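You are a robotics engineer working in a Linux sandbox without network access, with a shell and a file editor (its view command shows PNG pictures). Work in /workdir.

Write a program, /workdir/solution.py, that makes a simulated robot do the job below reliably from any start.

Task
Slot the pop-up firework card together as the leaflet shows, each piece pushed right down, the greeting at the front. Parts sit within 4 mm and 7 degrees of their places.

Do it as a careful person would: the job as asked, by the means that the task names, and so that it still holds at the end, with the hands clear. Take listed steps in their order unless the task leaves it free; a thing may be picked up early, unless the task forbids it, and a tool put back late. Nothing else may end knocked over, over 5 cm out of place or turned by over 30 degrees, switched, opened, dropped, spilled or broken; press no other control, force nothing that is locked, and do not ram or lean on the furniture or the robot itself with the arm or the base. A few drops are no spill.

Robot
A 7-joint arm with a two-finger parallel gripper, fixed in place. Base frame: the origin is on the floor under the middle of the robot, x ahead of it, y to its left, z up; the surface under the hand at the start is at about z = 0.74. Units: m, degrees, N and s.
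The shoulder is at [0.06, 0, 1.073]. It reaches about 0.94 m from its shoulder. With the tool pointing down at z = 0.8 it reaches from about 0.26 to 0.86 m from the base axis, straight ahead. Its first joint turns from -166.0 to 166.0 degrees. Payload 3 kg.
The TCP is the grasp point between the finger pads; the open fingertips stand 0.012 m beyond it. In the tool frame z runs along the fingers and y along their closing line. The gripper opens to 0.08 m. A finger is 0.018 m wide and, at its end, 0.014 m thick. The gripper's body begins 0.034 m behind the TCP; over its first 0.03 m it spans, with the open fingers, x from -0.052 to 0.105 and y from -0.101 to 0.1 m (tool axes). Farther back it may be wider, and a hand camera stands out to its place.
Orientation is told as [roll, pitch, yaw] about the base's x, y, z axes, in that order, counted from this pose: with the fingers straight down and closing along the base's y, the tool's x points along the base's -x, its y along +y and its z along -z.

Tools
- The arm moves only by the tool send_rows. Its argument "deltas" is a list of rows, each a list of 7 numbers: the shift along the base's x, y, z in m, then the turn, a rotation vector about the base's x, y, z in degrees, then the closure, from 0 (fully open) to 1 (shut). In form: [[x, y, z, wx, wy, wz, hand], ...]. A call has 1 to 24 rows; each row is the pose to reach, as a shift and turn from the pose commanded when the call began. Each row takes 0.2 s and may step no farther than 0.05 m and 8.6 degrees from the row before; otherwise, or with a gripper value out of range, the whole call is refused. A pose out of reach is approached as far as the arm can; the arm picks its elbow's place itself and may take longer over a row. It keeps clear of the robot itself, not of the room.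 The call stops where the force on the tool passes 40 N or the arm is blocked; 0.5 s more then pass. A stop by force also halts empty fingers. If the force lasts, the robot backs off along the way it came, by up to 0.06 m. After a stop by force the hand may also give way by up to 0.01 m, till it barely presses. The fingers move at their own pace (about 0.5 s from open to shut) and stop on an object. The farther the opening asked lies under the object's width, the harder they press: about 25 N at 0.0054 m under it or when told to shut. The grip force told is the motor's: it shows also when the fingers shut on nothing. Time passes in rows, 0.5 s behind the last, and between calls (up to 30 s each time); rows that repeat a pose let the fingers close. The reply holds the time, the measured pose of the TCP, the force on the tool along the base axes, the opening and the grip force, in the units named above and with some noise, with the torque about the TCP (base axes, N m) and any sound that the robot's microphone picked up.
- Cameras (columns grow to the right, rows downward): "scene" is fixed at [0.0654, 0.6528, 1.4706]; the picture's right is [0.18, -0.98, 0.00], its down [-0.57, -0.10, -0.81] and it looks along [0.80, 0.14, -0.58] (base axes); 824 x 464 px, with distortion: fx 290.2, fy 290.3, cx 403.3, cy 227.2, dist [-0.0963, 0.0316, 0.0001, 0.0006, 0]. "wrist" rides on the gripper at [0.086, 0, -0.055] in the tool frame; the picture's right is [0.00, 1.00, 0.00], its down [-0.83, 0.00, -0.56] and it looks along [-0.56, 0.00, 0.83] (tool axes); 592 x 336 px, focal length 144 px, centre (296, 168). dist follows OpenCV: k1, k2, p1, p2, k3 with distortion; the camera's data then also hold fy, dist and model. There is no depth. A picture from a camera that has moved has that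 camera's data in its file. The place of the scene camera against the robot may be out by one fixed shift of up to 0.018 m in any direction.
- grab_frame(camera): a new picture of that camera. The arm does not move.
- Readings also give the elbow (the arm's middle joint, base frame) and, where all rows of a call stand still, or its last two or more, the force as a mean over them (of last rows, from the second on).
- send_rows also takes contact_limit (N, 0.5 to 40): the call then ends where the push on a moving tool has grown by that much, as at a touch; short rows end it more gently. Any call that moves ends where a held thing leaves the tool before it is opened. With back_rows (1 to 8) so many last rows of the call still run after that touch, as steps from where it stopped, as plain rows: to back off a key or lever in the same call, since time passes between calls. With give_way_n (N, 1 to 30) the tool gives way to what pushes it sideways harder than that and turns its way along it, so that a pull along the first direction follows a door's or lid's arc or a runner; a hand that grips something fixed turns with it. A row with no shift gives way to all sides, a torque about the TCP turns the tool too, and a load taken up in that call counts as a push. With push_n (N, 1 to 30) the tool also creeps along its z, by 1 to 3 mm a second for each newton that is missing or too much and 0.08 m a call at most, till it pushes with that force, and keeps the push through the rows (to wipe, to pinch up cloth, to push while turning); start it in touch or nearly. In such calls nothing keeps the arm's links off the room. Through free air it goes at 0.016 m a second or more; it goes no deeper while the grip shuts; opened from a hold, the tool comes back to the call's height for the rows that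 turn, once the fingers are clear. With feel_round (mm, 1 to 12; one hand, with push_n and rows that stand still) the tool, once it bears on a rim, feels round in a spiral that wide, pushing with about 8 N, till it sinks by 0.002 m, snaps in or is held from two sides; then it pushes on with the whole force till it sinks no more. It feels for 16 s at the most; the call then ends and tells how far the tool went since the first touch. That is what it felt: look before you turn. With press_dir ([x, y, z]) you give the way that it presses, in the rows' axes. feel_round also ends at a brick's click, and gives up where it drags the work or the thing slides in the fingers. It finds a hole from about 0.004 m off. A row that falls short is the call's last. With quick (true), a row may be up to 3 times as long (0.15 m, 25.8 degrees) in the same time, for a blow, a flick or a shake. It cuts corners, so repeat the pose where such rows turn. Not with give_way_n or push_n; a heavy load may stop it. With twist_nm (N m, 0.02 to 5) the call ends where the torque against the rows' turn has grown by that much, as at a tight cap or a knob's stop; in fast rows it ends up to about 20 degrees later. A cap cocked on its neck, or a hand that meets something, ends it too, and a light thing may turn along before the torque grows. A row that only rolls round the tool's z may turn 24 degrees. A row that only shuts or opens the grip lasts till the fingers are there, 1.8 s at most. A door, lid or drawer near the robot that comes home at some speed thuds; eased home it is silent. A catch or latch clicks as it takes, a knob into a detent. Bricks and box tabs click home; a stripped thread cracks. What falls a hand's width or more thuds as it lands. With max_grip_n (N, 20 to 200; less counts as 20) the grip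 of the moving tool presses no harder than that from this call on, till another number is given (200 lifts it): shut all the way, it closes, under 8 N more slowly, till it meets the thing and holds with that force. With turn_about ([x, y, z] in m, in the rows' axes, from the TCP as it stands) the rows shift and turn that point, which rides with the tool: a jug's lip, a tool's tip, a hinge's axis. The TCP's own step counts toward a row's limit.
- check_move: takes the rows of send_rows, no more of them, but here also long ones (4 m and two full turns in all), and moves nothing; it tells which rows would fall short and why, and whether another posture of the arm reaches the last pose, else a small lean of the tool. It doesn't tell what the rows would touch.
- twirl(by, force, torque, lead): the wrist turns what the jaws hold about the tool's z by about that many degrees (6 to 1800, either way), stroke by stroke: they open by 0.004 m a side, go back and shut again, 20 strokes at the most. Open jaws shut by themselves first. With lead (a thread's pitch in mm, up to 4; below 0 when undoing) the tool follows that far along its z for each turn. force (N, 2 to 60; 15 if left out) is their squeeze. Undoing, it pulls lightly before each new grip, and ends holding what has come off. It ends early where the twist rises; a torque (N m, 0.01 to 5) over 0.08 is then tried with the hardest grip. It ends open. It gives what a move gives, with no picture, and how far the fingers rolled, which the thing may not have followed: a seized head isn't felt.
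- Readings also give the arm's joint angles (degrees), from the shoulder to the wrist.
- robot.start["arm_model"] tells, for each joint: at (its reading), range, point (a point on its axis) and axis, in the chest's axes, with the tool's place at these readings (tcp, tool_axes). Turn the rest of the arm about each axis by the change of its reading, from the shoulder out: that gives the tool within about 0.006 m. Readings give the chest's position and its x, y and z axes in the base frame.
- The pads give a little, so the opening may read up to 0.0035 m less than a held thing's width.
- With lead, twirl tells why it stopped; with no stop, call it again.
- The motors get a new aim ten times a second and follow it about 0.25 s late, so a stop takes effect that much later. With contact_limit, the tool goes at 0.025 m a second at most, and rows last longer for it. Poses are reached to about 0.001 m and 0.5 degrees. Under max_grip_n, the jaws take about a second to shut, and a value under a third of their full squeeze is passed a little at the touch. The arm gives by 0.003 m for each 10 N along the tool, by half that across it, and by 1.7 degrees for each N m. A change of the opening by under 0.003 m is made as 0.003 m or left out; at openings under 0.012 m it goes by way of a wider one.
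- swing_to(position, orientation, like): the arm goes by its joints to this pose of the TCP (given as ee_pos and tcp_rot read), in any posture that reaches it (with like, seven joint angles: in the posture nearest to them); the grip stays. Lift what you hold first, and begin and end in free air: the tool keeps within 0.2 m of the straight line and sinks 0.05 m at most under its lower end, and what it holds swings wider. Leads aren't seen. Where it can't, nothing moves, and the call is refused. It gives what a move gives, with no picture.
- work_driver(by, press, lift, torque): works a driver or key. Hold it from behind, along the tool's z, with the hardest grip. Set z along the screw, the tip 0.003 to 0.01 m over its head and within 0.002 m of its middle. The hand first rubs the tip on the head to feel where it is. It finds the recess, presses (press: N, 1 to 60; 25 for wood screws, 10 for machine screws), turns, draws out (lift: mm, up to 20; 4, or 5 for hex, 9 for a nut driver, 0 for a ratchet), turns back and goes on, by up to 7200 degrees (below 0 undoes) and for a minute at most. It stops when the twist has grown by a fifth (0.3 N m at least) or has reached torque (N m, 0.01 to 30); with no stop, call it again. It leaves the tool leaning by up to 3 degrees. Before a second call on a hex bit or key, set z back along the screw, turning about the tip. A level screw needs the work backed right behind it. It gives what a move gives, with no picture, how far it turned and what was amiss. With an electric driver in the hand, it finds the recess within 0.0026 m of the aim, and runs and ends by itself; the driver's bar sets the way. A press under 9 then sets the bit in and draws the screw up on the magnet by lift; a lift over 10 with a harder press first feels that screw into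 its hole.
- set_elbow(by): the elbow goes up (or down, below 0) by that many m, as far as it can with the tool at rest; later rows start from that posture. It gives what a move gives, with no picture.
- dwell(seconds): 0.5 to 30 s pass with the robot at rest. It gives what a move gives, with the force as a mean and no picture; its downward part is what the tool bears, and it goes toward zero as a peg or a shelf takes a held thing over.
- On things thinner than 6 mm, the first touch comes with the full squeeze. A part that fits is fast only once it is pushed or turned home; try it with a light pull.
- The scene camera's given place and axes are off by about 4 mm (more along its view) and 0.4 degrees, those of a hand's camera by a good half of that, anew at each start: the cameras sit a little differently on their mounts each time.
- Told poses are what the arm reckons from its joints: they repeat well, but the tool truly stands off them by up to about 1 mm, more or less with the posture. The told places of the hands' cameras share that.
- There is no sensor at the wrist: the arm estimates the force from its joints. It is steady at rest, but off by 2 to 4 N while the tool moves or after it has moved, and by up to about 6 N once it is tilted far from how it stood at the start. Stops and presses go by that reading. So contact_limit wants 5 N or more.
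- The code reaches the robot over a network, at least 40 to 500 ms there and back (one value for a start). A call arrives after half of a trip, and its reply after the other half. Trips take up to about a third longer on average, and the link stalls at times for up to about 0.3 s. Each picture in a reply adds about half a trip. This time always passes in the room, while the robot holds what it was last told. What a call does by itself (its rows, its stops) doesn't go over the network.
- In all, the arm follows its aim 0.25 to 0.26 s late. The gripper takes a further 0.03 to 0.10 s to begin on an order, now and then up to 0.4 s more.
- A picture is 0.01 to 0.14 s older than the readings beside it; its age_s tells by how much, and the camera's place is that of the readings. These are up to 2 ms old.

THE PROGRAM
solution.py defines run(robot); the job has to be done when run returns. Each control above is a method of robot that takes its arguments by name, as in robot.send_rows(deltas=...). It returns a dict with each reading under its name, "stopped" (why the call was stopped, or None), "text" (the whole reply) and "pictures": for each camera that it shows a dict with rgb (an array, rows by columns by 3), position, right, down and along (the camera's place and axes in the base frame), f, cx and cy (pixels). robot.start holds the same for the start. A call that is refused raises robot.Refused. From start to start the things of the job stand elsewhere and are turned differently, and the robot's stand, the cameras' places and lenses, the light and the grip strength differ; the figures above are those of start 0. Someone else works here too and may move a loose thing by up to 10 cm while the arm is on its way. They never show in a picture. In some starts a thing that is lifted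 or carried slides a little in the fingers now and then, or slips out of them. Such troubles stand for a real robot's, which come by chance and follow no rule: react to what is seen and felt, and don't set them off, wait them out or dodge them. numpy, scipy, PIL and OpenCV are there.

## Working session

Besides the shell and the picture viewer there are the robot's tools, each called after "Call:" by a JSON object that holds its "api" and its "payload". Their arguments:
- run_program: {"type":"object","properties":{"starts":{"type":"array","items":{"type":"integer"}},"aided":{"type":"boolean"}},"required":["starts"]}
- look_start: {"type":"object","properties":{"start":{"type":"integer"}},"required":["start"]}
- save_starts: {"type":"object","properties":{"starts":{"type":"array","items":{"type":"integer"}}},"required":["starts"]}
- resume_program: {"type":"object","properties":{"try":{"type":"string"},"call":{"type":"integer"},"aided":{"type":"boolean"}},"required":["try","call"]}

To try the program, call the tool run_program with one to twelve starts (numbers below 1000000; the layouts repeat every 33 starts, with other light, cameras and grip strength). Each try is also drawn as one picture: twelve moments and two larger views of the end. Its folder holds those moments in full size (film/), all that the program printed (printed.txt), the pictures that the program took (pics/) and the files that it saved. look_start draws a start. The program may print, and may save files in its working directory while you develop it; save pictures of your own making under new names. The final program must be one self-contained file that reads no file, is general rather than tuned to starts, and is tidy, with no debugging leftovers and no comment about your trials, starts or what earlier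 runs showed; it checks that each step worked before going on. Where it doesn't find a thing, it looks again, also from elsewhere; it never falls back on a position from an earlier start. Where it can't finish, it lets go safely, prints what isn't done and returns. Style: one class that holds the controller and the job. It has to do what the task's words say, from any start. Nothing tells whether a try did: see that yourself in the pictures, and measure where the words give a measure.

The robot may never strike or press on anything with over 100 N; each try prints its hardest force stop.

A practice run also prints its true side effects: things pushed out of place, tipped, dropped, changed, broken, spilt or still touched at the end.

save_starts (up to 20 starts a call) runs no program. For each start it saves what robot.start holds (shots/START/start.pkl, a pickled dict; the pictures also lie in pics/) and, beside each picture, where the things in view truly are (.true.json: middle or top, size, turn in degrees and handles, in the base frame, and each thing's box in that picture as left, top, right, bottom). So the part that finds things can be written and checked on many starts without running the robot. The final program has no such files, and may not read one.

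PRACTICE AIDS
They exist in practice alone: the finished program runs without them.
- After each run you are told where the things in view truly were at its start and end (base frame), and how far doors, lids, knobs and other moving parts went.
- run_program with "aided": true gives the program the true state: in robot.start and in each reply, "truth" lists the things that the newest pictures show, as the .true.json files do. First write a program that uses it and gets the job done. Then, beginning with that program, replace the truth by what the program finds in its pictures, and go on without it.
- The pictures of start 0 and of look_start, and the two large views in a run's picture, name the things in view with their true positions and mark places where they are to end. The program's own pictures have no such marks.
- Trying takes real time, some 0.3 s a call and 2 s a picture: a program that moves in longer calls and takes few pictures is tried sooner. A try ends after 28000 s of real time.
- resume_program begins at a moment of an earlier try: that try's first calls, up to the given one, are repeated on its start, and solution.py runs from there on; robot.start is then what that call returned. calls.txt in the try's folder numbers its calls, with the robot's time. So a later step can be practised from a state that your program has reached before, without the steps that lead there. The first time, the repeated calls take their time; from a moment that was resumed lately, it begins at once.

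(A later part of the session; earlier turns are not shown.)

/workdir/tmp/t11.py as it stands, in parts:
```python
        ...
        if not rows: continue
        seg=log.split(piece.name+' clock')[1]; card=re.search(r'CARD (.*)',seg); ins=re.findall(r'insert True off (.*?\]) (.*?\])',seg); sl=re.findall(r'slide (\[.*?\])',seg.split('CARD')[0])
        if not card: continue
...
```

```bash
cd /workdir && for s in 17 5 6; do echo == $s; grep -E "   slide|insert|CARD|STOP" runs/028_start$s/log.txt | awk '/slide/{s=$0} /STOP/{st=st"S"} /insert/{i=i" "$0} /CARD/{gsub(/ +/," ",s); gsub(/ +/," ",i); sub(/.*CARD/,"",$0); sub(/\] \[[^]]*\]$/,"]",i); print s, st, i, $0; i=""; st=""}' | sed 's/insert True off//; s/slide//'| tail -13 | cut -c1-200; done
```

```text
== 17
  [-0.46 -0.14 0.02]    [ 0.1 -0. -0.1] [ 0.4 -0.1 -0.4]  -41,0/0 |  
  [-0.39 0.01 0.03]    [ 0. -0.1 0.1] [-0.1 -0.1 -0.1]  -40,1/0 0,1/0 |  
  [-0.26 -0.21 -0.01]    [ 0.1 -0.7 0.1] [ 0. -0. 0.3]  -40,0/0 0,0/0 40,0/0 |  
  [-0.3 0.22 0.25]    [0.4 0.3 0.9] [ 0. -0.2 0.1]  -40,0/0 0,0/0 39,0/0 | -0,+1/0 
  [-0.24 0.44 0.32]    [-0.4 0.1 0.2] [ 0.1 0.2 -0.1]  -40,0/0 -1,0/0 40,0/0 | +0,+0/0 -1,-0/0 
  [0.08 0.47 0.18]    [-0.6 0.2 0.4] [0. 0.1 0. ]  -40,-1/0 -1,0/0 39,0/0 | +0,-0/0 -1,-1/0 -3,+0/5 
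  [-0.64 -0.23 0.23]    [ 0.8 -0.8 -0.1] [ 0.1 -0.2 -0.4]  -40,0/0 -1,1/0 39,1/0 | +1,-0/0 -1,-0/0 -3,+1/5 +3,-0/5 
  [-0.01 0.08 0.05]    [ 0.4 -0.1 -0. ] [ 0. 0. -0.]  -40,0/0 0,0/0 39,1/0 | +1,-0/0 -1,-0/0 -3,+1/5 +3,-0/5 -0,-0/1 
  [-0.29 0.05 0.19]    [-0.7 0.2 0.3] [-0.1 0.1 0.3]  -40,0/0 0,0/0 39,0/0 | +1,-1/0 -1,-0/0 -1,+0/0 +3,-1/5 +0,-0/1 -1,-1/1 
  [0.03 0.11 0.06]    [ 0.3 -0.6 -0.2] [ 0.1 -0. -0. ]  -40,0/0 0,0/0 39,1/0 | +1,-0/0 -0,-0/0 -1,+1/0 +4,-1/6 +0,+0/1 -1,+0/0 +5,-1/5 
  [-0.51 -0.39 0.09]    [ 0.1 0.4 -0.5] [0.3 0.1 0. ]  -39,0/0 0,0/0 40,1/0 | +1,-0/0 -0,-0/0 -1,+1/0 +3,-0/5 +0,+0/1 -1,+0/0 +3,-1/3 +0,-0/1 
  [-0.2 -0.06 0.1 ]    [ 0.7 1.1 -0.3] [ 0.3 -0. 0. ]  -40,0/0 0,0/0 39,0/0 | +1,-1/0 -0,-0/0 -0,+1/0 +4,-1/6 +0,-0/1 -1,+1/0 +5,-1/6 +2,-0/2 +0,+2/3 
  [ 0.12 0.38 -0.1 ]    [-0.4 0.1 0.1] [ 0. -0. 0.1]  -40,0/0 0,1/0 40,1/0 | +1,+0/0 -2,+1/5 -1,+1/0 +0,-1/0 +4,-0/5 +1,+0/1 -4,-1/5 -5,+0/5 +0,+5/5 bd -0,-0/0
== 5
  [-0.54 -6.69 2.26] S  insert False off [-0.6 0.9 4.9] [-0.4 0.1 -0.3] [-0.3, 0.2, 0.4]  [ 0.2 -0.5 0.7] [-0.2 0.3 0. ]  -41,0/0 |  
  [-0.27 -0.17 0. ]    [-0.1 0.2 -0.4] [ 0. -0.1 0. ]  -41,1/0 -2,0/0 |  
  [-0.47 -0.47 -0.02]    [ 0.1 -0.3 -0.6] [-0.1 0.2 -0.1]  -41,1/0 -1,1/0 39,0/0 |  
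  [-0.31 0.15 0.22]    [-0.6 -0.2 0.9] [ 0.3 0.1 -0.2]  -41,0/0 -1,0/0 38,0/0 | -1,-0/1 
  [-0.06 -0.99 1.64]    [ 0.5 0.2 -1.3] [ 0. -0.1 0.1]  -41,0/0 -1,0/0 39,0/0 | -1,-0/0 -1,+0/0 
  [-0.07 -0.07 -0. ]    [ 0.2 -0. 0. ] [ 0.2 -0.1 -0.1]  -41,0/0 -1,1/0 39,0/0 | -1,+0/0 -1,+0/0 -1,+1/0 
  [-0.56 -0.25 0.18]    [ 0.5 -0.2 -0. ] [-0.1 -0.1 0.1]  -41,0/0 -1,1/0 38,0/0 | -1,+0/0 -1,+0/0 -1,+0/0 -5,+0/5 
  [-0.36 0.05 0.24]    [-0.4 -0.3 0.5] [ 0. 0. -0.]  -41,0/0 -1,0/0 38,0/0 | -1,-0/0 -2,+1/0 -1,+0/0 -5,+0/5 -5,+0/5 
  [-0.15 0.19 0.21]    [0.5 0.1 1.1] [ 0. -0.1 0.3]  -41,0/0 -1,0/0 39,0/0 | -1,-0/0 -2,+1/0 -0,+1/0 -5,+0/5 -5,+0/5 -1,-1/2 
  [-0.11 -0.04 0.05]    [-0.9 -0.1 0.2] [0. 0.5 0. ]  -41,0/3 -1,0/0 39,0/0 | -2,+1/3 -2,+1/0 -0,+1/0 -6,+0/8 -5,+0/5 -1,+1/0 -8,-0/8 
  [-0.33 -0.45 -0.09]    [ 0.5 -0.7 -0.5] [ 0. -0.2 0. ]  -41,0/4 -1,0/0 39,0/0 | -3,+0/4 -1,+0/0 -0,+1/0 -6,+0/9 -2,-0/0 -1,+1/0 -8,+0/9 -1,+1/1 
  [-0.25 -0.05 0.13]    [ 0.9 0.2 -0.1] [ 0.1 -0.3 -0.1]  -41,0/4 -1,0/0 39,0/0 | -4,+0/9 -1,+0/0 -0,+1/0 -7,-0/9 -2,-0/0 -1,+1/0 -9,-0/9 -0,-1/1 -0,+4/5 
  [-0.34 -0.62 0.24]    [-0.1 -0. -0.2] [ 0.2 0. -0.1]  -41,0/0 -1,0/0 39,1/0 | -3,+0/4 -1,+0/0 -1,+0/0 +2,-1/5 -1,+1/1 -1,+1/0 -5,+0/5 +3,+0/5 +0,+5/5 bd -2,-1/0
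== 6
  [-0.12 -2.91 0.48]    [ 0.1 -0.4 -0.7] [0.1 0.1 0.2]  -39,0/0 |  
  [-0.82 -0.09 0.06]    [ 0.4 -0. 0.3] [-0.4 0.2 0.1]  -40,0/0 0,1/0 |  
  [-0.32 0.02 0.03]    [-0. -0.2 0.9] [0.2 0.1 0. ]  -40,1/0 1,1/0 41,0/0 |  
  [-0.53 -0.18 0.16]    [ 0. 0.1 -0.4] [ 0. -0.2 0. ]  -40,1/0 1,1/0 40,0/0 | +0,+1/0 
  [-0.21 0.13 0.15]    [0.3 0.6 0.1] [0.3 0.2 0.1]  -40,0/0 0,0/0 40,0/0 | +0,+0/0 +1,+0/1 
  [-0.22 0.15 0.17]    [ 0.2 -0.4 1.2] [ 0.1 -0.4 -0.2]  -40,0/0 1,0/0 40,0/0 | +0,-0/0 +0,+1/0 -1,-0/0 
  [-0.31 -0.1 0.12]    [-0. 0.5 -0.2] [0.1 0. 0.1]  -40,0/0 1,1/0 40,0/0 | +0,+0/0 +0,+1/0 -1,-0/0 +0,+2/3 
  [-0.34 0.04 0.21]    [0.1 0.3 0.2] [ 0.2 -0.4 -0.1]  -40,0/0 0,0/0 40,0/0 | +0,+0/0 -1,+0/0 -1,-0/0 -0,+2/3 -1,-1/1 
  [-0.16 0.14 0.17]    [ 0.2 -0.4 0.4] [ 0. -0. -0.3]  -40,0/0 0,0/0 41,0/0 | +1,+0/0 -0,+0/0 -0,-0/0 +0,+2/3 -0,-0/0 +1,+0/0 
  [0.06 0.27 0.13]    [ 0.6 -0.2 0.4] [ 0. -0.3 0.2]  -39,0/4 0,0/0 40,0/0 | -3,+0/9 -0,+1/0 -1,+0/0 -6,+3/10 -0,+0/0 +0,+0/0 -7,-0/9 
  [-0.4 -0.24 0.12]    [0. 0.8 0.8] [ 0.1 -0.1 0.3]  -39,-1/4 0,0/0 41,0/0 | -3,-0/9 -0,+0/0 -1,-0/0 -5,+3/11 -0,-0/0 +0,-0/0 -7,-0/9 -0,+2/2 
  [-0.09 -9.5 0.65]    [0.3 0.5 0.2] [0.1 0.1 0.1]  -39,0/4 0,0/0 41,0/0 | -3,+0/9 -0,+1/0 +1,-0/0 -5,+3/11 -0,+0/0 +0,+0/0 -7,-0/9 +0,+1/0 +1,-0/1 
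  [-0.18 -0.03 0.1 ]    [0.3 0.5 1.1] [ 0.2 0.1 -0. ]  -40,0/0 1,0/0 40,1/0 | +1,+0/0 -0,+0/0 +0,+1/0 -0,+3/5 -3,+0/5 -3,-0/5 -5,+0/5 -5,+1/5 -4,+1/5 bd +1,+1/0
```

```bash
cd /workdir && for d in runs/015_start* runs/016_start* runs/017_start*; do echo "${d:5} $(grep -h FINAL $d/log.txt | tail -1)"; done | grep FINAL | cut -c1-170; grep -n "lean" tmp/core_v16.py
```

```text
015_start1 FINAL -39,-1/0 1,-1/0 41,0/0 | +1,-1/0 +3,+0/5 +3,-0/5 +4,-0/4 +1,-0/0 +2,-1/0 +6,-0/5 +6,-0/5 +6,-1/5 bd +1,-1/0
015_start2 FINAL -39,-2/0 0,-1/0 41,-1/0 | +1,-2/0 +0,-1/0 +0,-2/0 +3,-1/5 +3,-3/6 -0,-1/0 +5,-1/5 +1,-4/5 +0,-5/5 bd +1,-1/0
016_start1 FINAL -38,0/0 1,0/0 41,0/0 | +1,+0/0 -2,-0/5 +0,+0/0 +2,-2/5 -0,-2/5 +4,-1/5 +1,-3/5 +1,-4/5 +2,-4/5 bd +1,+3/2
016_start3 FINAL -41,1/0 -1,1/0 40,0/0 | +0,+1/0 +2,+1/5 -0,+1/0 -1,+1/0 -1,+2/3 -1,-2/5 -5,+1/5 -1,-3/5 -1,-3/5 bd -1,-2/2
016_start4 FINAL -40,1/0 -1,0/0 39,1/0 | -0,+1/0 -1,+0/0 -0,+0/0 -1,-2/5 -1,-2/3 -0,-2/5 -0,-3/5 -0,-3/5 -1,-3/5 bd +0,+1/0
017_start10 FINAL -40,0/0 0,0/0 40,1/0 | -1,+0/0 +0,+0/0 -0,+1/0 -0,-2/5 -1,-3/5 +3,+0/5 -1,-4/5 -5,-3/6 +5,-1/6 bd -0,+0/0
017_start12 FINAL -40,0/0 0,1/0 40,0/0 | -1,+0/0 +0,-0/0 +0,+1/0 +1,-2/4 -0,-3/5 +1,-2/5 +1,-4/5 +0,-4/5 +1,-3/5 bd +1,+0/0
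017_start14 FINAL -41,0/0 -1,0/0 39,0/0 | -1,+1/0 -0,+1/0 -1,-0/0 +3,+0/5 -1,-2/5 -4,+1/5 -0,-4/5 -1,-3/5 -1,-0/0 bd -1,+0/0
017_start7 FINAL -40,0/0 0,-1/0 39,0/0 | -0,-1/0 +0,+0/0 -0,+1/0 -0,-3/5 -1,-2/5 -0,-3/5 +0,-4/5 -0,-4/5 -1,-3/5 bd -0,-0/0
017_start8 FINAL -39,0/0 0,-1/0 41,0/0 | +0,+0/0 -0,+0/0 -0,-0/0 +0,-2/5 +0,-3/5 -2,-1/5 -0,-3/5 +0,-4/5 -4,-0/5 bd +1,+0/0
017_start9 FINAL -41,0/0 0,0/0 40,0/0 | -0,+0/0 -1,-0/0 -1,+0/0 -0,-3/5 +1,-2/5 -1,-3/5 -0,-3/5 -0,-3/3 -0,-3/5 bd +0,-4/5
319:def make_piece(name, holder, home, slot, turn, width, height, seat, depth, ends, colour=None, lean=0, shade=1):
324:                  colour=colour, lean=lean, shade=shade, placed=False)
688:    def hand_pose(self, piece, foot, pitch, above, lean=0.0):
689:        """The hand's pose that holds a piece this far above its seat, leaning forward about the middle of its joint."""
691:        upright = turned((-lean, 0, yaw))
728:        self.go(*self.hand_pose(piece, foot, pitch, 40 * MM, piece.lean))
```

```bash
cd /workdir && wc -l core.py dev.py && sed -n 1,480p core.py
```

```text
 1012 core.py
   91 dev.py
 1103 total
"""Slots the pop-up firework card together, guided by the wrist camera and by touch.

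A pose on the table is (x, y, yaw). In a thing's own frame x points to the right, y to the back
and z up from the table. The hand's frame is the base frame turned with the tool, at the TCP.
"""
import itertools
from functools import partial
from types import SimpleNamespace as Record

import cv2
import numpy as np
from scipy.spatial import ConvexHull, cKDTree
from scipy.spatial.transform import Rotation

MM = 1e-3
UP = np.array([0.0, 0.0, 1.0])
TABLE = 0.74
REACH = 0.78
CLEAR = 0.945
WIDE = 0.08
BODY = 34 * MM

# The leaflet's rows from front to back: name, height in mm, colours from left to right.
LEAFLET = (("short", 63.5, ("pink", "yellow", "teal")),
           ("medium", 89.5, ("yellow", "teal", "pink")),
           ("tall", 115.5, ("teal", "pink", "yellow")))
# For each colour its hue and the least saturation that sets it off from wood and grey.
TINTS = {"pink": (340, 0.15), "yellow": (44, 0.42), "teal": (178, 0.06)}
HEAD = 17.5 * MM
JOINT = 16 * MM * UP
# Free places left of the cut-out board, where a fallen piece is laid flat and where it is stood up.
LAY, STAND = np.array([-190, -100, 0]) * MM, np.array([-125, -95, 0]) * MM


def heading(yaw):
    return np.array([np.cos(np.radians(yaw)), np.sin(np.radians(yaw)), 0.0])


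def wrap(angle, period=360):
    return (angle + period / 2) % period - period / 2


def turned(angles):
    return Rotation.from_euler("xyz", angles, degrees=True)


def to_world(pose, points):
    axes = np.array([heading(pose[2]), heading(pose[2] + 90), UP])
    return np.asarray(points, float) @ axes + [pose[0], pose[1], TABLE]


def to_local(pose, points):
    axes = np.array([heading(pose[2]), heading(pose[2] + 90), UP])
    return (np.asarray(points, float) - [pose[0], pose[1], TABLE]) @ axes.T


def box(x, y, length, width, low, high):
    """The two corners, in m, of a box whose middle, size and heights are in mm."""
    return np.array([[x - length / 2, y - width / 2, low], [x + length / 2, y + width / 2, high]]) * MM


def edge_points(boxes, spacing=3 * MM):
    """Points along the edges of boxes: place, direction, and the way out of the box."""
    found = []
    for corners, axis, (i, j) in itertools.product(boxes, range(3), np.ndindex(2, 2)):
        a, b = (axis + 1) % 3, (axis + 2) % 3
        low, high = corners[0, axis] + 2 * MM, corners[1, axis] - 2 * MM
        for t in np.linspace(low, high, int(max(high - low, 0) / spacing + 0.99)):
            row = np.zeros((3, 3))
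            row[0, [axis, a, b]] = t, corners[i, a], corners[j, b]
            row[1, axis] = 1
            row[2, [a, b]] = 2 * i - 1, 2 * j - 1
            found.append(row)
    return np.array(found)


def blocked(starts, end, boxes):
    """Which of the straight lines from starts to end pass through one of the boxes."""
    step = np.where(np.abs(end - starts) < 1e-9, 1e-9, end - starts)
    t = (np.asarray(boxes)[None] - starts[:, None, None]) / step[:, None, None]
    enter, leave = t.min(2).max(2), t.max(2).min(2)
    return ((leave > np.maximum(enter, 0)) & (enter < 1)).any(1)


def distance(pose, corners, points):
    """The least level distance from a box to the points, negative where one lies inside it."""
    local = to_local(pose, points).reshape(-1, 3)[:, :2]
    out = np.maximum(corners[0, :2] - local, local - corners[1, :2])
    return np.min(np.linalg.norm(np.maximum(out, 0), axis=1) + np.minimum(out.max(1), 0), initial=1.0)


def outline(thing, pose):
    low, high = thing.boxes[0]
    t = np.linspace(0, 1, 12)[:, None]
    corners = np.array([low, [high[0], low[1], 0], [high[0], high[1], 0], [low[0], high[1], 0]])
    return to_world(pose, np.vstack([a + t * (b - a) for a, b in zip(corners, np.roll(corners, 1, 0))]))


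def hand_room(tcp, yaw, tops):
    """The level distance from the gripper's body and camera to the tops that stand as high as they do."""
    tops = tops[tops[:, 2] > tcp[2] + BODY - 6 * MM]
    return min(distance([*tcp[:2], yaw], part, tops) for part in (box(0, 0, 104, 202, 0, 0), box(-81, 0, 58, 110, 0, 0)))


def hand_points(width):
    """Points that fill the hand and the way of its fingers, as they close on a thing of this width in mm."""
    parts = [(box(0, 0, 104, 202, 34, 74), 8), (box(-81, 0, 58, 110, 34, 74), 8)]
    for side, (thickness, low, high) in itertools.product((-1, 1), ((20, -12, 6), (30, 6, 34))):
        parts.append((box(0, side * (width + thickness) / 2, 18, thickness, low, high), 5))
    ticks = [[np.linspace(a, b, int((b - a) / (step * MM)) + 2) for a, b in corners.T] for corners, step in parts]
    return np.vstack([np.stack(np.meshgrid(*axes), -1).reshape(-1, 3) for axes in ticks])


def sunk(points, blocks):
    """How far points have to rise to clear the table and these boxes, each of which comes with its pose."""
    depths = [TABLE - points[:, 2].min()]
    for pose, (low, high) in blocks:
        local = to_local(pose, points)
        over = ((local[:, :2] > low[:2] - 1.5 * MM) & (local[:, :2] < high[:2] + 1.5 * MM)).all(1)
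        depths.append(high[2] - local[over, 2].min(initial=1.0))
    return max(depths)


def sample(image, pixels):
    pixels = np.asarray(pixels, np.float32)
    flat = pixels.reshape(len(pixels), -1, 2)
    values = cv2.remap(image, flat, None, cv2.INTER_CUBIC, borderMode=cv2.BORDER_REPLICATE)
    return values.reshape(pixels.shape[:-1] + image.shape[2:])


def make_view(picture, gap):
    """A wrist picture, balanced on the grey of the room, with its slopes in linear light."""
    rgb = picture["rgb"].astype(np.float32)
    room = rgb[:210].reshape(-1, 3)
    room = room[room.sum(1) > 0.6 * np.median(room.sum(1))]
    warmth = (room[:, 0] - room[:, 2]) / room.sum(1)
    rgb = rgb / np.median(room[warmth <= np.percentile(warmth, 40)], 0)
    tones = cv2.GaussianBlur(cv2.cvtColor(rgb ** 2.2 / 2.2, cv2.COLOR_RGB2YCrCb), (0, 0), 0.6)
    return Record(rgb=rgb, light=cv2.GaussianBlur(rgb.mean(2), (0, 0), 2) + 0.1, slopes=np.gradient(tones, axis=(1, 0)),
                  gap=gap, f=picture["f"], centre=np.array([picture["cx"], picture["cy"]]) - 0.5,
                  place=np.array(picture["position"], float),
                  axes=np.array([picture["right"], picture["down"], picture["along"]], float))


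def camera(view, mount):
    """The camera's place and axes; mount is its shift and turn from where it is told to sit."""
    return view.place + mount[:3] @ view.axes, Rotation.from_rotvec(mount[3:], degrees=True).as_matrix().T @ view.axes


def project(view, mount, points):
    place, axes = camera(view, mount)
    local = (points - place) @ axes.T
    return view.centre + view.f * local[..., :2] / np.maximum(local[..., 2:], 1e-3)


def in_sight(view, pixels):
    """Which pixels lie in the picture and are not covered by the gripper."""
    u, v = np.abs(pixels[..., 0] - view.centre[0]), pixels[..., 1] - view.centre[1]
    finger = (v > 36) & (u > 690 * view.gap - 5) & (u < 28 + 790 * view.gap + (v - 36) * (0.5 + 5.3 * view.gap))
    return (u < view.centre[0] - 5) & (v > 5 - view.centre[1]) & (v < 118) & ~finger


def wood(rgb):
    return np.clip(((rgb[..., 0] - rgb[..., 2]) / (rgb.sum(-1) + 0.3) - 0.05) / 0.03, -1, 1)


def navy(rgb):
    return np.clip(np.minimum((0.55 - rgb[..., :2].mean(-1)) / 0.15, (rgb[..., 2] - rgb[..., 0] + 0.05) / 0.05), -1, 1)


def pale(rgb):
    return np.clip((rgb.min(-1) / (rgb.max(-1) + 0.01) - 0.7) / 0.1, 0, 1) * np.clip((rgb.mean(-1) - 1.05) / 0.15, 0, 1)


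def dark(rgb):
    return np.clip((0.75 - rgb[..., :2].min(-1)) / 0.3, 0, 1)


def tinted(rgb, colour):
    hue, saturation, value = np.moveaxis(cv2.cvtColor(np.maximum(rgb, 0), cv2.COLOR_RGB2HSV), -1, 0)
    middle, least = TINTS[colour]
    return (np.clip((35 - np.abs(wrap(hue - middle))) / 15, 0, 1) * np.clip((saturation - least) / 0.18, 0, 1)
            * np.clip((value - 0.1) / 0.1, 0, 1))


def visible_edges(view, mount, thing, pose, rough):
    """The edge points of a thing that this view shows, with their pixels and outward normals."""
    place, along, out = np.moveaxis(thing.edges, 1, 0)
    eye = to_local(pose, camera(view, mount)[0])
    lifted = place + 0.3 * MM * out * np.where(place[:, 2:] < 1e-6, [1, 1, -1], 1)
    pixels = project(view, mount, to_world(pose, place))
    tangent = project(view, mount, to_world(pose, place + MM * along)) - pixels
    length = np.linalg.norm(tangent, axis=1)
    normal = tangent[:, ::-1] * [1, -1] / np.maximum(length, 1e-9)[:, None]
    outward = project(view, mount, to_world(pose, place + 0.1 * MM * out)) - pixels
    normal *= np.where((outward * normal).sum(1) < 0, -1, 1)[:, None]
    faces = ((eye - place) * out > 0).sum(1)
    creases = len(thing.boxes) > 1 and not rough
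    keep = in_sight(view, pixels) & ~blocked(lifted, eye, thing.boxes) & (length > 0.1) & ((faces == 1) | (creases & (faces == 2)))
    if rough:
        keep &= place[:, 2] <= thing.boxes[0][1, 2]
        keep &= (np.abs(place[:, :2]) > thing.boxes[0][1, :2] - MM).any(1)
    place, pixels, normal = place[keep], pixels[keep], normal[keep]
    keep = np.ones(len(place), bool)
    if creases and len(place):
        i, j = cKDTree(pixels).query_pairs(3.5, output_type="ndarray").T
        apart = np.abs(((pixels[i] - pixels[j]) * normal[i]).sum(1))
        crowded = (np.abs((normal[i] * normal[j]).sum(1)) > 0.9) & (apart > 0.3) & (apart < 2.5)
        keep[i[crowded]] = keep[j[crowded]] = False
    return place[keep], pixels[keep], normal[keep]


def find_edges(view, pixels, normal, reach, material=None):
    """For each point the offset along its normal to the best step in the picture, and that step's height.

    With a material, the step sought is the one where that material ends.
    """
    steps = np.arange(-reach, reach + 0.01, 0.25)
    line = pixels[:, None] + steps[:, None] * normal[:, None]
    if material:
        inner, outer = (material(sample(view.rgb, line + side * normal[:, None])) for side in (-1.5, 1.5))
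        height = 0.1 * cv2.GaussianBlur(np.maximum(inner - outer, 0), (13, 1), 3)
    else:
        slope = sum(sample(view.slopes[k], line) * normal[:, None, k:k + 1] for k in (0, 1))
        height = np.linalg.norm(slope, axis=2) / sample(view.light, pixels)[:, None]
    peak = (height[:, 1:-1] >= height[:, :-2]) & (height[:, 1:-1] > height[:, 2:])
    best = np.argmax(peak * height[:, 1:-1] * np.exp(-(steps[1:-1] / reach) ** 2), 1)
    rows = np.arange(len(best))
    a, b, c = (height[rows, best + k] for k in range(3))
    return steps[best + 1] + 0.125 * np.clip((a - c) / np.minimum(a - 2 * b + c, -1e-9), -1, 1), b * peak[rows, best]


def fit(thing, pose, views, mount, rough=(), fine=(4, 2.5, 1.5, 1.5), calibrate=False):
    """Moves a thing until its edges lie on those of the views; gives pose, mount and the share of edges found."""
    x = np.r_[pose, mount]
    free = 9 if calibrate else 3
    scale = np.array([MM, MM, 0.3, MM, MM, MM, 0.2, 0.2, 0.2])[:free]
    prior = np.array([0.01, 0.01, 0.01, 0.1, 0.1, 0.1, 0.25, 0.25, 0.25])[:free]
    share = 0.0
    for reach, material in [(r, thing.material) for r in rough] + [(r, None) for r in fine]:
        matches, height = [], []
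        for view in views:
            place, pixels, normal = visible_edges(view, x[3:], thing, x[:3], material is not None)
            if len(place):
                offset, step = find_edges(view, pixels, normal, reach, material)
                matches.append((view, place, pixels + offset[:, None] * normal, normal))
                height.extend(step)
        if len(height) < 60:
            return x[:3], x[3:], 0.0

        def misses(x):
            return np.concatenate([((project(view, x[3:], to_world(x[:3], place)) - seen) * normal).sum(1)
                                   for view, place, seen, normal in matches])

        height = np.array(height)
        slopes = np.array([misses(x + np.pad(step, (0, 9 - free))) - misses(x) for step in np.diag(scale)]).T
        for _ in range(5):
            miss = misses(x)
            weight = height ** 2 / (height ** 2 + 0.05 ** 2) / (1 + (miss / (0.25 * reach)) ** 2) ** 2
            pull = prior * np.r_[0, 0, 0, x[3:free] / scale[3:]]
            x[:free] -= scale * np.linalg.solve(slopes.T @ (slopes * weight[:, None]) + np.diag(prior),
                                                slopes.T @ (weight * miss) + pull)
        share = float(np.mean((np.abs(misses(x)) < 0.6) & (height > 0.02)))
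    return x[:3], x[3:], share


def search(thing, views, mount, centre, radius, cell=4 * MM):
    """The likeliest places and yaws of a thing, judged by its material in a plan of the table."""
    size = thing.boxes[0][1]
    ticks = np.arange(-radius - 0.2, radius + 0.2, cell)
    x, y = np.meshgrid(ticks + centre[0], ticks + centre[1])
    total, seen = np.zeros(x.shape), np.zeros(x.shape)
    for view in views:
        pixels = project(view, mount, np.dstack([x, y, np.full(x.shape, TABLE + min(size[2], 0.025))]))
        shown = in_sight(view, pixels)
        total += shown * thing.material(sample(view.rgb, pixels))
        seen += shown
    plan = np.float32(total / np.maximum(seen, 1))
    dx, dy = np.meshgrid(*[np.arange(-48, 49) * cell] * 2)
    yaws, scores = np.arange(0, 180, 5), []
    for yaw in yaws:
        c, s = heading(yaw)[:2]
        beyond = np.maximum(np.abs(dx * c + dy * s) - size[0], np.abs(dy * c - dx * s) - size[1])
        inside, rim, ring = beyond < 0, (beyond < 0) & (beyond > -0.016), (beyond > 0) & (beyond < 0.02)
        scores.append(cv2.filter2D(plan, -1, np.float32(inside / inside.sum() + rim / rim.sum() - 2 * ring / ring.sum()) / 4))
    best, turn = np.max(scores, 0), np.argmax(scores, 0)
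    best[np.hypot(x - centre[0], y - centre[1]) > radius] = -1
    poses = []
    while len(poses) < 4 and best.max() > 0.3:
        i = np.unravel_index(np.argmax(best), best.shape)
        poses.append(np.array([x[i], y[i], yaws[turn[i]]]))
        best[np.hypot(x - x[i], y - y[i]) < 0.08] = -1
    return poses


def overlap(view, mount, mask, points, outward):
    """How well sets of contour points part a mask's inside from its outside, from -1 to 1."""
    inner, outer = (project(view, mount, points + side * outward) for side in (-1, 1))
    return np.mean((sample(mask, inner) - sample(mask, outer)) * in_sight(view, inner), -1)


def find_top(views, mount, pose, place, piece, span=12):
    """How well the top of an upright piece shows near where it should, and how far off it is along x and y."""
    shifts = np.array([(x, y, 0) for x, y in itertools.product(np.arange(-span, span + 0.1, 0.75), repeat=2)]) * MM
    points, outward = np.moveaxis(piece.contour[piece.contour[:, 0, 2] > piece.height - 1.8 * HEAD], 1, 0)
    points = to_world(pose, place + shifts[:, None] + points)
    outward = outward @ [heading(pose[2]), heading(pose[2] + 90), UP]
    scores = []
    for view in views:
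        eye = to_local(pose, camera(view, mount)[0]) - place - piece.height * UP
        shown = in_sight(view, project(view, mount, points)).mean()
        if abs(eye[1]) > 0.35 * np.linalg.norm(eye) and shown > 0.6:
            mask = cv2.GaussianBlur(piece.material(view.rgb), (0, 0), 0.7)
            scores.append(np.mean([overlap(view, mount, mask, points, r * MM * outward) for r in (2, 3.8)], 0) / shown)
    score = np.mean(scores, 0) if scores else np.zeros(len(shifts))
    weight = np.exp((score - score.max()) / 0.02)
    return score.max(), weight @ shifts / weight.sum()


def find_loose(views, mount, piece, centre, twins):
    """Searches near a centre for a piece that may lie in any way, leaving out the outlines of its twins in colour.

    Gives how well it shows, the place of its foot and its rotation.
    """
    def scores(places, turns, bands):
        axes = turns.as_matrix().transpose(0, 2, 1)
        points = places[:, None] + (piece.contour[:, 0] - pivot) @ axes
        fits = [overlap(view, mount, mask, points, band * MM * piece.contour[:, 1] @ axes)
                for view, mask in zip(views, masks) for band in bands]
        return np.mean(fits, 0) - 10 * np.maximum(TABLE - points[..., 2].min(1), 0)

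    random, masks, pivot = np.random.default_rng(0), [], max(piece.height - HEAD, piece.height / 2) * UP
    for view in views:
        mask = piece.material(view.rgb)
        for twin in twins:
            corners = [np.int32(project(view, mount, twin).round())]
            mask = cv2.polylines(cv2.fillPoly(mask, corners, 0), corners, True, 0, 5)
        masks.append(cv2.GaussianBlur(mask, (0, 0), 0.7))
    grid = np.mgrid[-160:160:5, -160:160:5, 2:130:5].reshape(3, 64, -1).transpose(1, 2, 0) * MM + [*centre[:2], TABLE]
    shown = [sample(cv2.GaussianBlur(mask, (0, 0), 2.5), project(view, mount, grid)) for view, mask in zip(views, masks)]
    solid = np.maximum(np.sort(shown, 0)[:len(views) // 2 + 1].mean(0).ravel(), 1e-3) ** 4
    places = random.choice(grid.reshape(-1, 3), 6000, p=solid / solid.sum())
    turns = Rotation.random(len(places), random)
    best = scores(places, turns, (3.8,))
    for count, rounds, spread, bands in ((300, 16, 5, (3.8,)), (40, 40, 2.5, (3.8,)), (10, 100, 1, (2, 3.8))):
        keep = np.argsort(-best)[:count]
        places, turns = places[keep], turns[keep]
        for _ in range(rounds):
            parents = np.tile(np.arange(count), 7)
            steps = spread * random.uniform(0.1, 1, (7 * count, 1)) ** 2 * random.normal(size=(7 * count, 6))
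            steps[:count] = 0
            places = places[parents] + steps[:, :3] * MM
            turns = turns[parents] * Rotation.from_rotvec(steps[:, 3:] * [2, 2, 6], degrees=True)
            best = scores(places, turns, bands)
            keep = np.argmax(best.reshape(7, count), 0) * count + np.arange(count)
            places, turns, best = places[keep], turns[keep], best[keep]
    i = np.argmax(best)
    return best[i], places[i] - turns[i].apply(pivot), turns[i]


def find_slide(view, mount, tcp, angles, piece, foot):
    """How a held piece has moved in the fingers: forward, up, and its pitch about the TCP in degrees.

    The camera sees the piece edge-on, as a light or dark strip whose two ends tell this.
    """
    def ends(slide):
        moved = turned((0, slide[2], 0)).apply(piece.ends + foot) + [slide[0], 0, slide[1]]
        return project(view, mount, tcp + turned(angles).apply(moved))

    def solve(spread, seen):
        slide, used = np.zeros(3), slice(2 - len(seen), 2)
        for _ in range(3):
            slopes = np.array([(ends(slide + 0.1 * step) - ends(slide))[used] @ way * 10 for step in np.diag(spread)]).T
            miss = (seen - ends(slide)[used]) @ way + slopes @ (slide / spread)
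            slide = spread * (slopes.T @ np.linalg.solve(slopes @ slopes.T + 0.3 ** 2 * np.eye(len(seen)), miss))
        return slide

    def end(guess, outward, reach):
        for span, material in ((reach, lambda rgb: shade * np.log(np.abs(rgb.mean(-1)) + 0.05)), (1.5, None)):
            guess = guess + find_edges(view, guess[None], outward[None], span, material)[0] * outward
        return guess

    shade = -1 if piece.material is dark else 1
    loose, firm = np.array([0.5 * MM, 5 * MM, 2.0]), np.array([0.4 * MM, 0.35 * MM, 0.2])
    bottom, top = ends([0, -4 * MM, 0])
    way = (top - bottom) / np.linalg.norm(top - bottom)
    top = end(top, way, 18)
    bottom = end(ends(solve(loose * [1, 1, 0.1], np.array([top])))[0], -way, 5)
    slide = solve(loose, np.array([bottom, top]))
    return slide if slide[1] < -1.5 * MM or abs(slide[2] * foot[2]) > 0.09 else solve(firm, np.array([bottom, top]))


def make_thing(name, material, boxes, handle=None):
    """A thing on the table. handle is where along y it may be pinched, and how wide it is there, in mm."""
    return Record(name=name, material=material, boxes=boxes, edges=edge_points(boxes), handle=handle, pose=None)


def make_piece(name, material, holder, home, slot, size, depth, turn=180):
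    """A flat piece; lengths in mm. depth is that of the grip under its top, turn the hand's yaw on holder and base.

    Its contour holds points and outward normals, and ends the corners between which the camera sees it in the
    fingers, both from the middle of its foot. Its waists are the heights and widths at which it can be pinched.
    """
    width, height = size
    if width > 35:
        corners = [(-width / 2, 0), (-width / 2, height), (width / 2, height), (width / 2, 0)]
        ends, waists = [corners[0], corners[2] if height > 35 else (-9, height)], []
    else:
        half = [(11, 0), (11, 24), (3.5, 24)] + [16.2 * heading(a)[:2] + [0, height - 17.5] for a in range(-78, 90, 24)]
        corners = [(-x, z) for x, z in half] + half[::-1]
        ends = [corners[0], (-8.75, height - 2.35)]
        waists = [(height - 42, 7)] * (height > 80) + [(height - 17.5, 35), (12, 22)]
    corners = np.insert(corners, 1, 0, axis=1) * MM
    contour = []
    for a, b in zip(corners, np.roll(corners, -1, 0)):
        count = round(np.linalg.norm(b - a) / (6 * MM))
        contour += [(a + (i + 0.5) / count * (b - a), np.cross(b - a, [0, 1, 0]) / np.linalg.norm(b - a)) for i in range(count)]
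    return Record(name=name, material=material, holder=holder, home=np.r_[home, 9] * MM, slot=np.array(slot) * MM, turn=turn,
                  width=width * MM, height=height * MM, depth=depth * MM, ends=np.insert(ends, 1, 0, axis=1) * MM,
                  contour=np.array(contour), waists=waists, placed=False, lost=None)


class CardBuilder:
    """Moves the arm, keeps track of the things on the table and builds the card."""

    def __init__(self, robot):
        self.robot, self.state = robot, robot.start
        self.shoulder = np.array(robot.start["chest position"]) + [0.06, 0, 0]
        self.opening, self.mount, self.held = WIDE, np.zeros(6), None
        self.base = make_thing("base", navy, [box(0, 0, 133, 125, 0, 50)])
        self.board = make_thing("cut-out board", wood, [box(0, 0, 210, 220, 0, 9)] + [
            box(x, y, 34, 16, 9, 23) for x in (-66, 0, 66) for y in (-75, 0, 75)], (-75, 34))
        self.rack = make_thing("strut board", wood, [box(0, 0, 190, 250, 0, 9), box(0, 85, 133, 16, 9, 23)] + [
            box(x, -40, 16, 148.5, 9, 23) for x in (-60, 0, 60)], (-85, 16))
        self.struts = [make_piece(f"{side} strut", pale, self.rack, (60 * i, -40), (40 * i, 0, 22), (137, 28), -1, 90)
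                       for side, i in (("left", -1), ("middle", 0), ("right", 1))]
        self.cutouts = [make_piece(f"{size} {colour} cut-out", partial(tinted, colour=colour), self.board,
                                   (66 * (i - 1), 75 * (row - 1)), (40 * (i - 1), 26 * row - 39, 26), (35, height), 5)
                        for row, (size, height, colours) in enumerate(LEAFLET) for i, colour in enumerate(colours)]
        self.backdrop = make_piece("backdrop", dark, self.rack, (0, 85), (0, 39, 26), (121, 138), 8)
        self.pieces = self.struts + self.cutouts + [self.backdrop]

    # The arm

    @property
    def tcp(self):
        return np.array(self.state["ee_pos"], float)

    @property
    def angles(self):
        return np.array(self.state["tcp_rot"], float)

    def azimuth(self, point):
        return np.degrees(np.arctan2(point[1] - self.shoulder[1], point[0] - self.shoulder[0]))

    def radius(self, point):
        return np.hypot(point[0] - self.shoulder[0], point[1] - self.shoulder[1])

    def wrist_turn(self, point, yaw):
        """The hand's yaw against the arm's plane, counted through the middle of the wrist's range."""
        return 45 + wrap(yaw - self.azimuth(point) - 45)

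    def send(self, rows, **limits):
        rows = [[float(value) for value in (*row, 1 - self.opening / WIDE)] for row in rows]
        self.state = self.robot.send_rows(deltas=rows, **limits)
        if self.held and self.state["finger_gap"] < 1.2 * MM:
            piece, self.held = self.held, None
            piece.lost = self.tcp
            raise LookupError(f"the {piece.name} slipped out of the fingers")
        return not self.state["stopped"]

    def move(self, goal, angles, step=0.035, turn=7.0, **limits):
        """Goes straight to a pose from the measured one, which also takes out what the last move missed."""
        goal, angles, start, first = np.array(goal, float), np.array(angles, float), self.tcp, self.angles
        angles[2] = self.azimuth(goal) + self.wrist_turn(goal, angles[2])
        first[2] = self.azimuth(start) + self.wrist_turn(start, first[2])
        count = int(max(np.linalg.norm(goal - start) / step, np.abs(angles - first).sum() / turn)) + 1
        path = [(start + t * (goal - start), turned(first + t * (angles - first))) for t in np.linspace(0, 1, count + 1)]
        for i in range(0, count, 22):
            origin, back = path[i][0], path[i][1].inv()
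```

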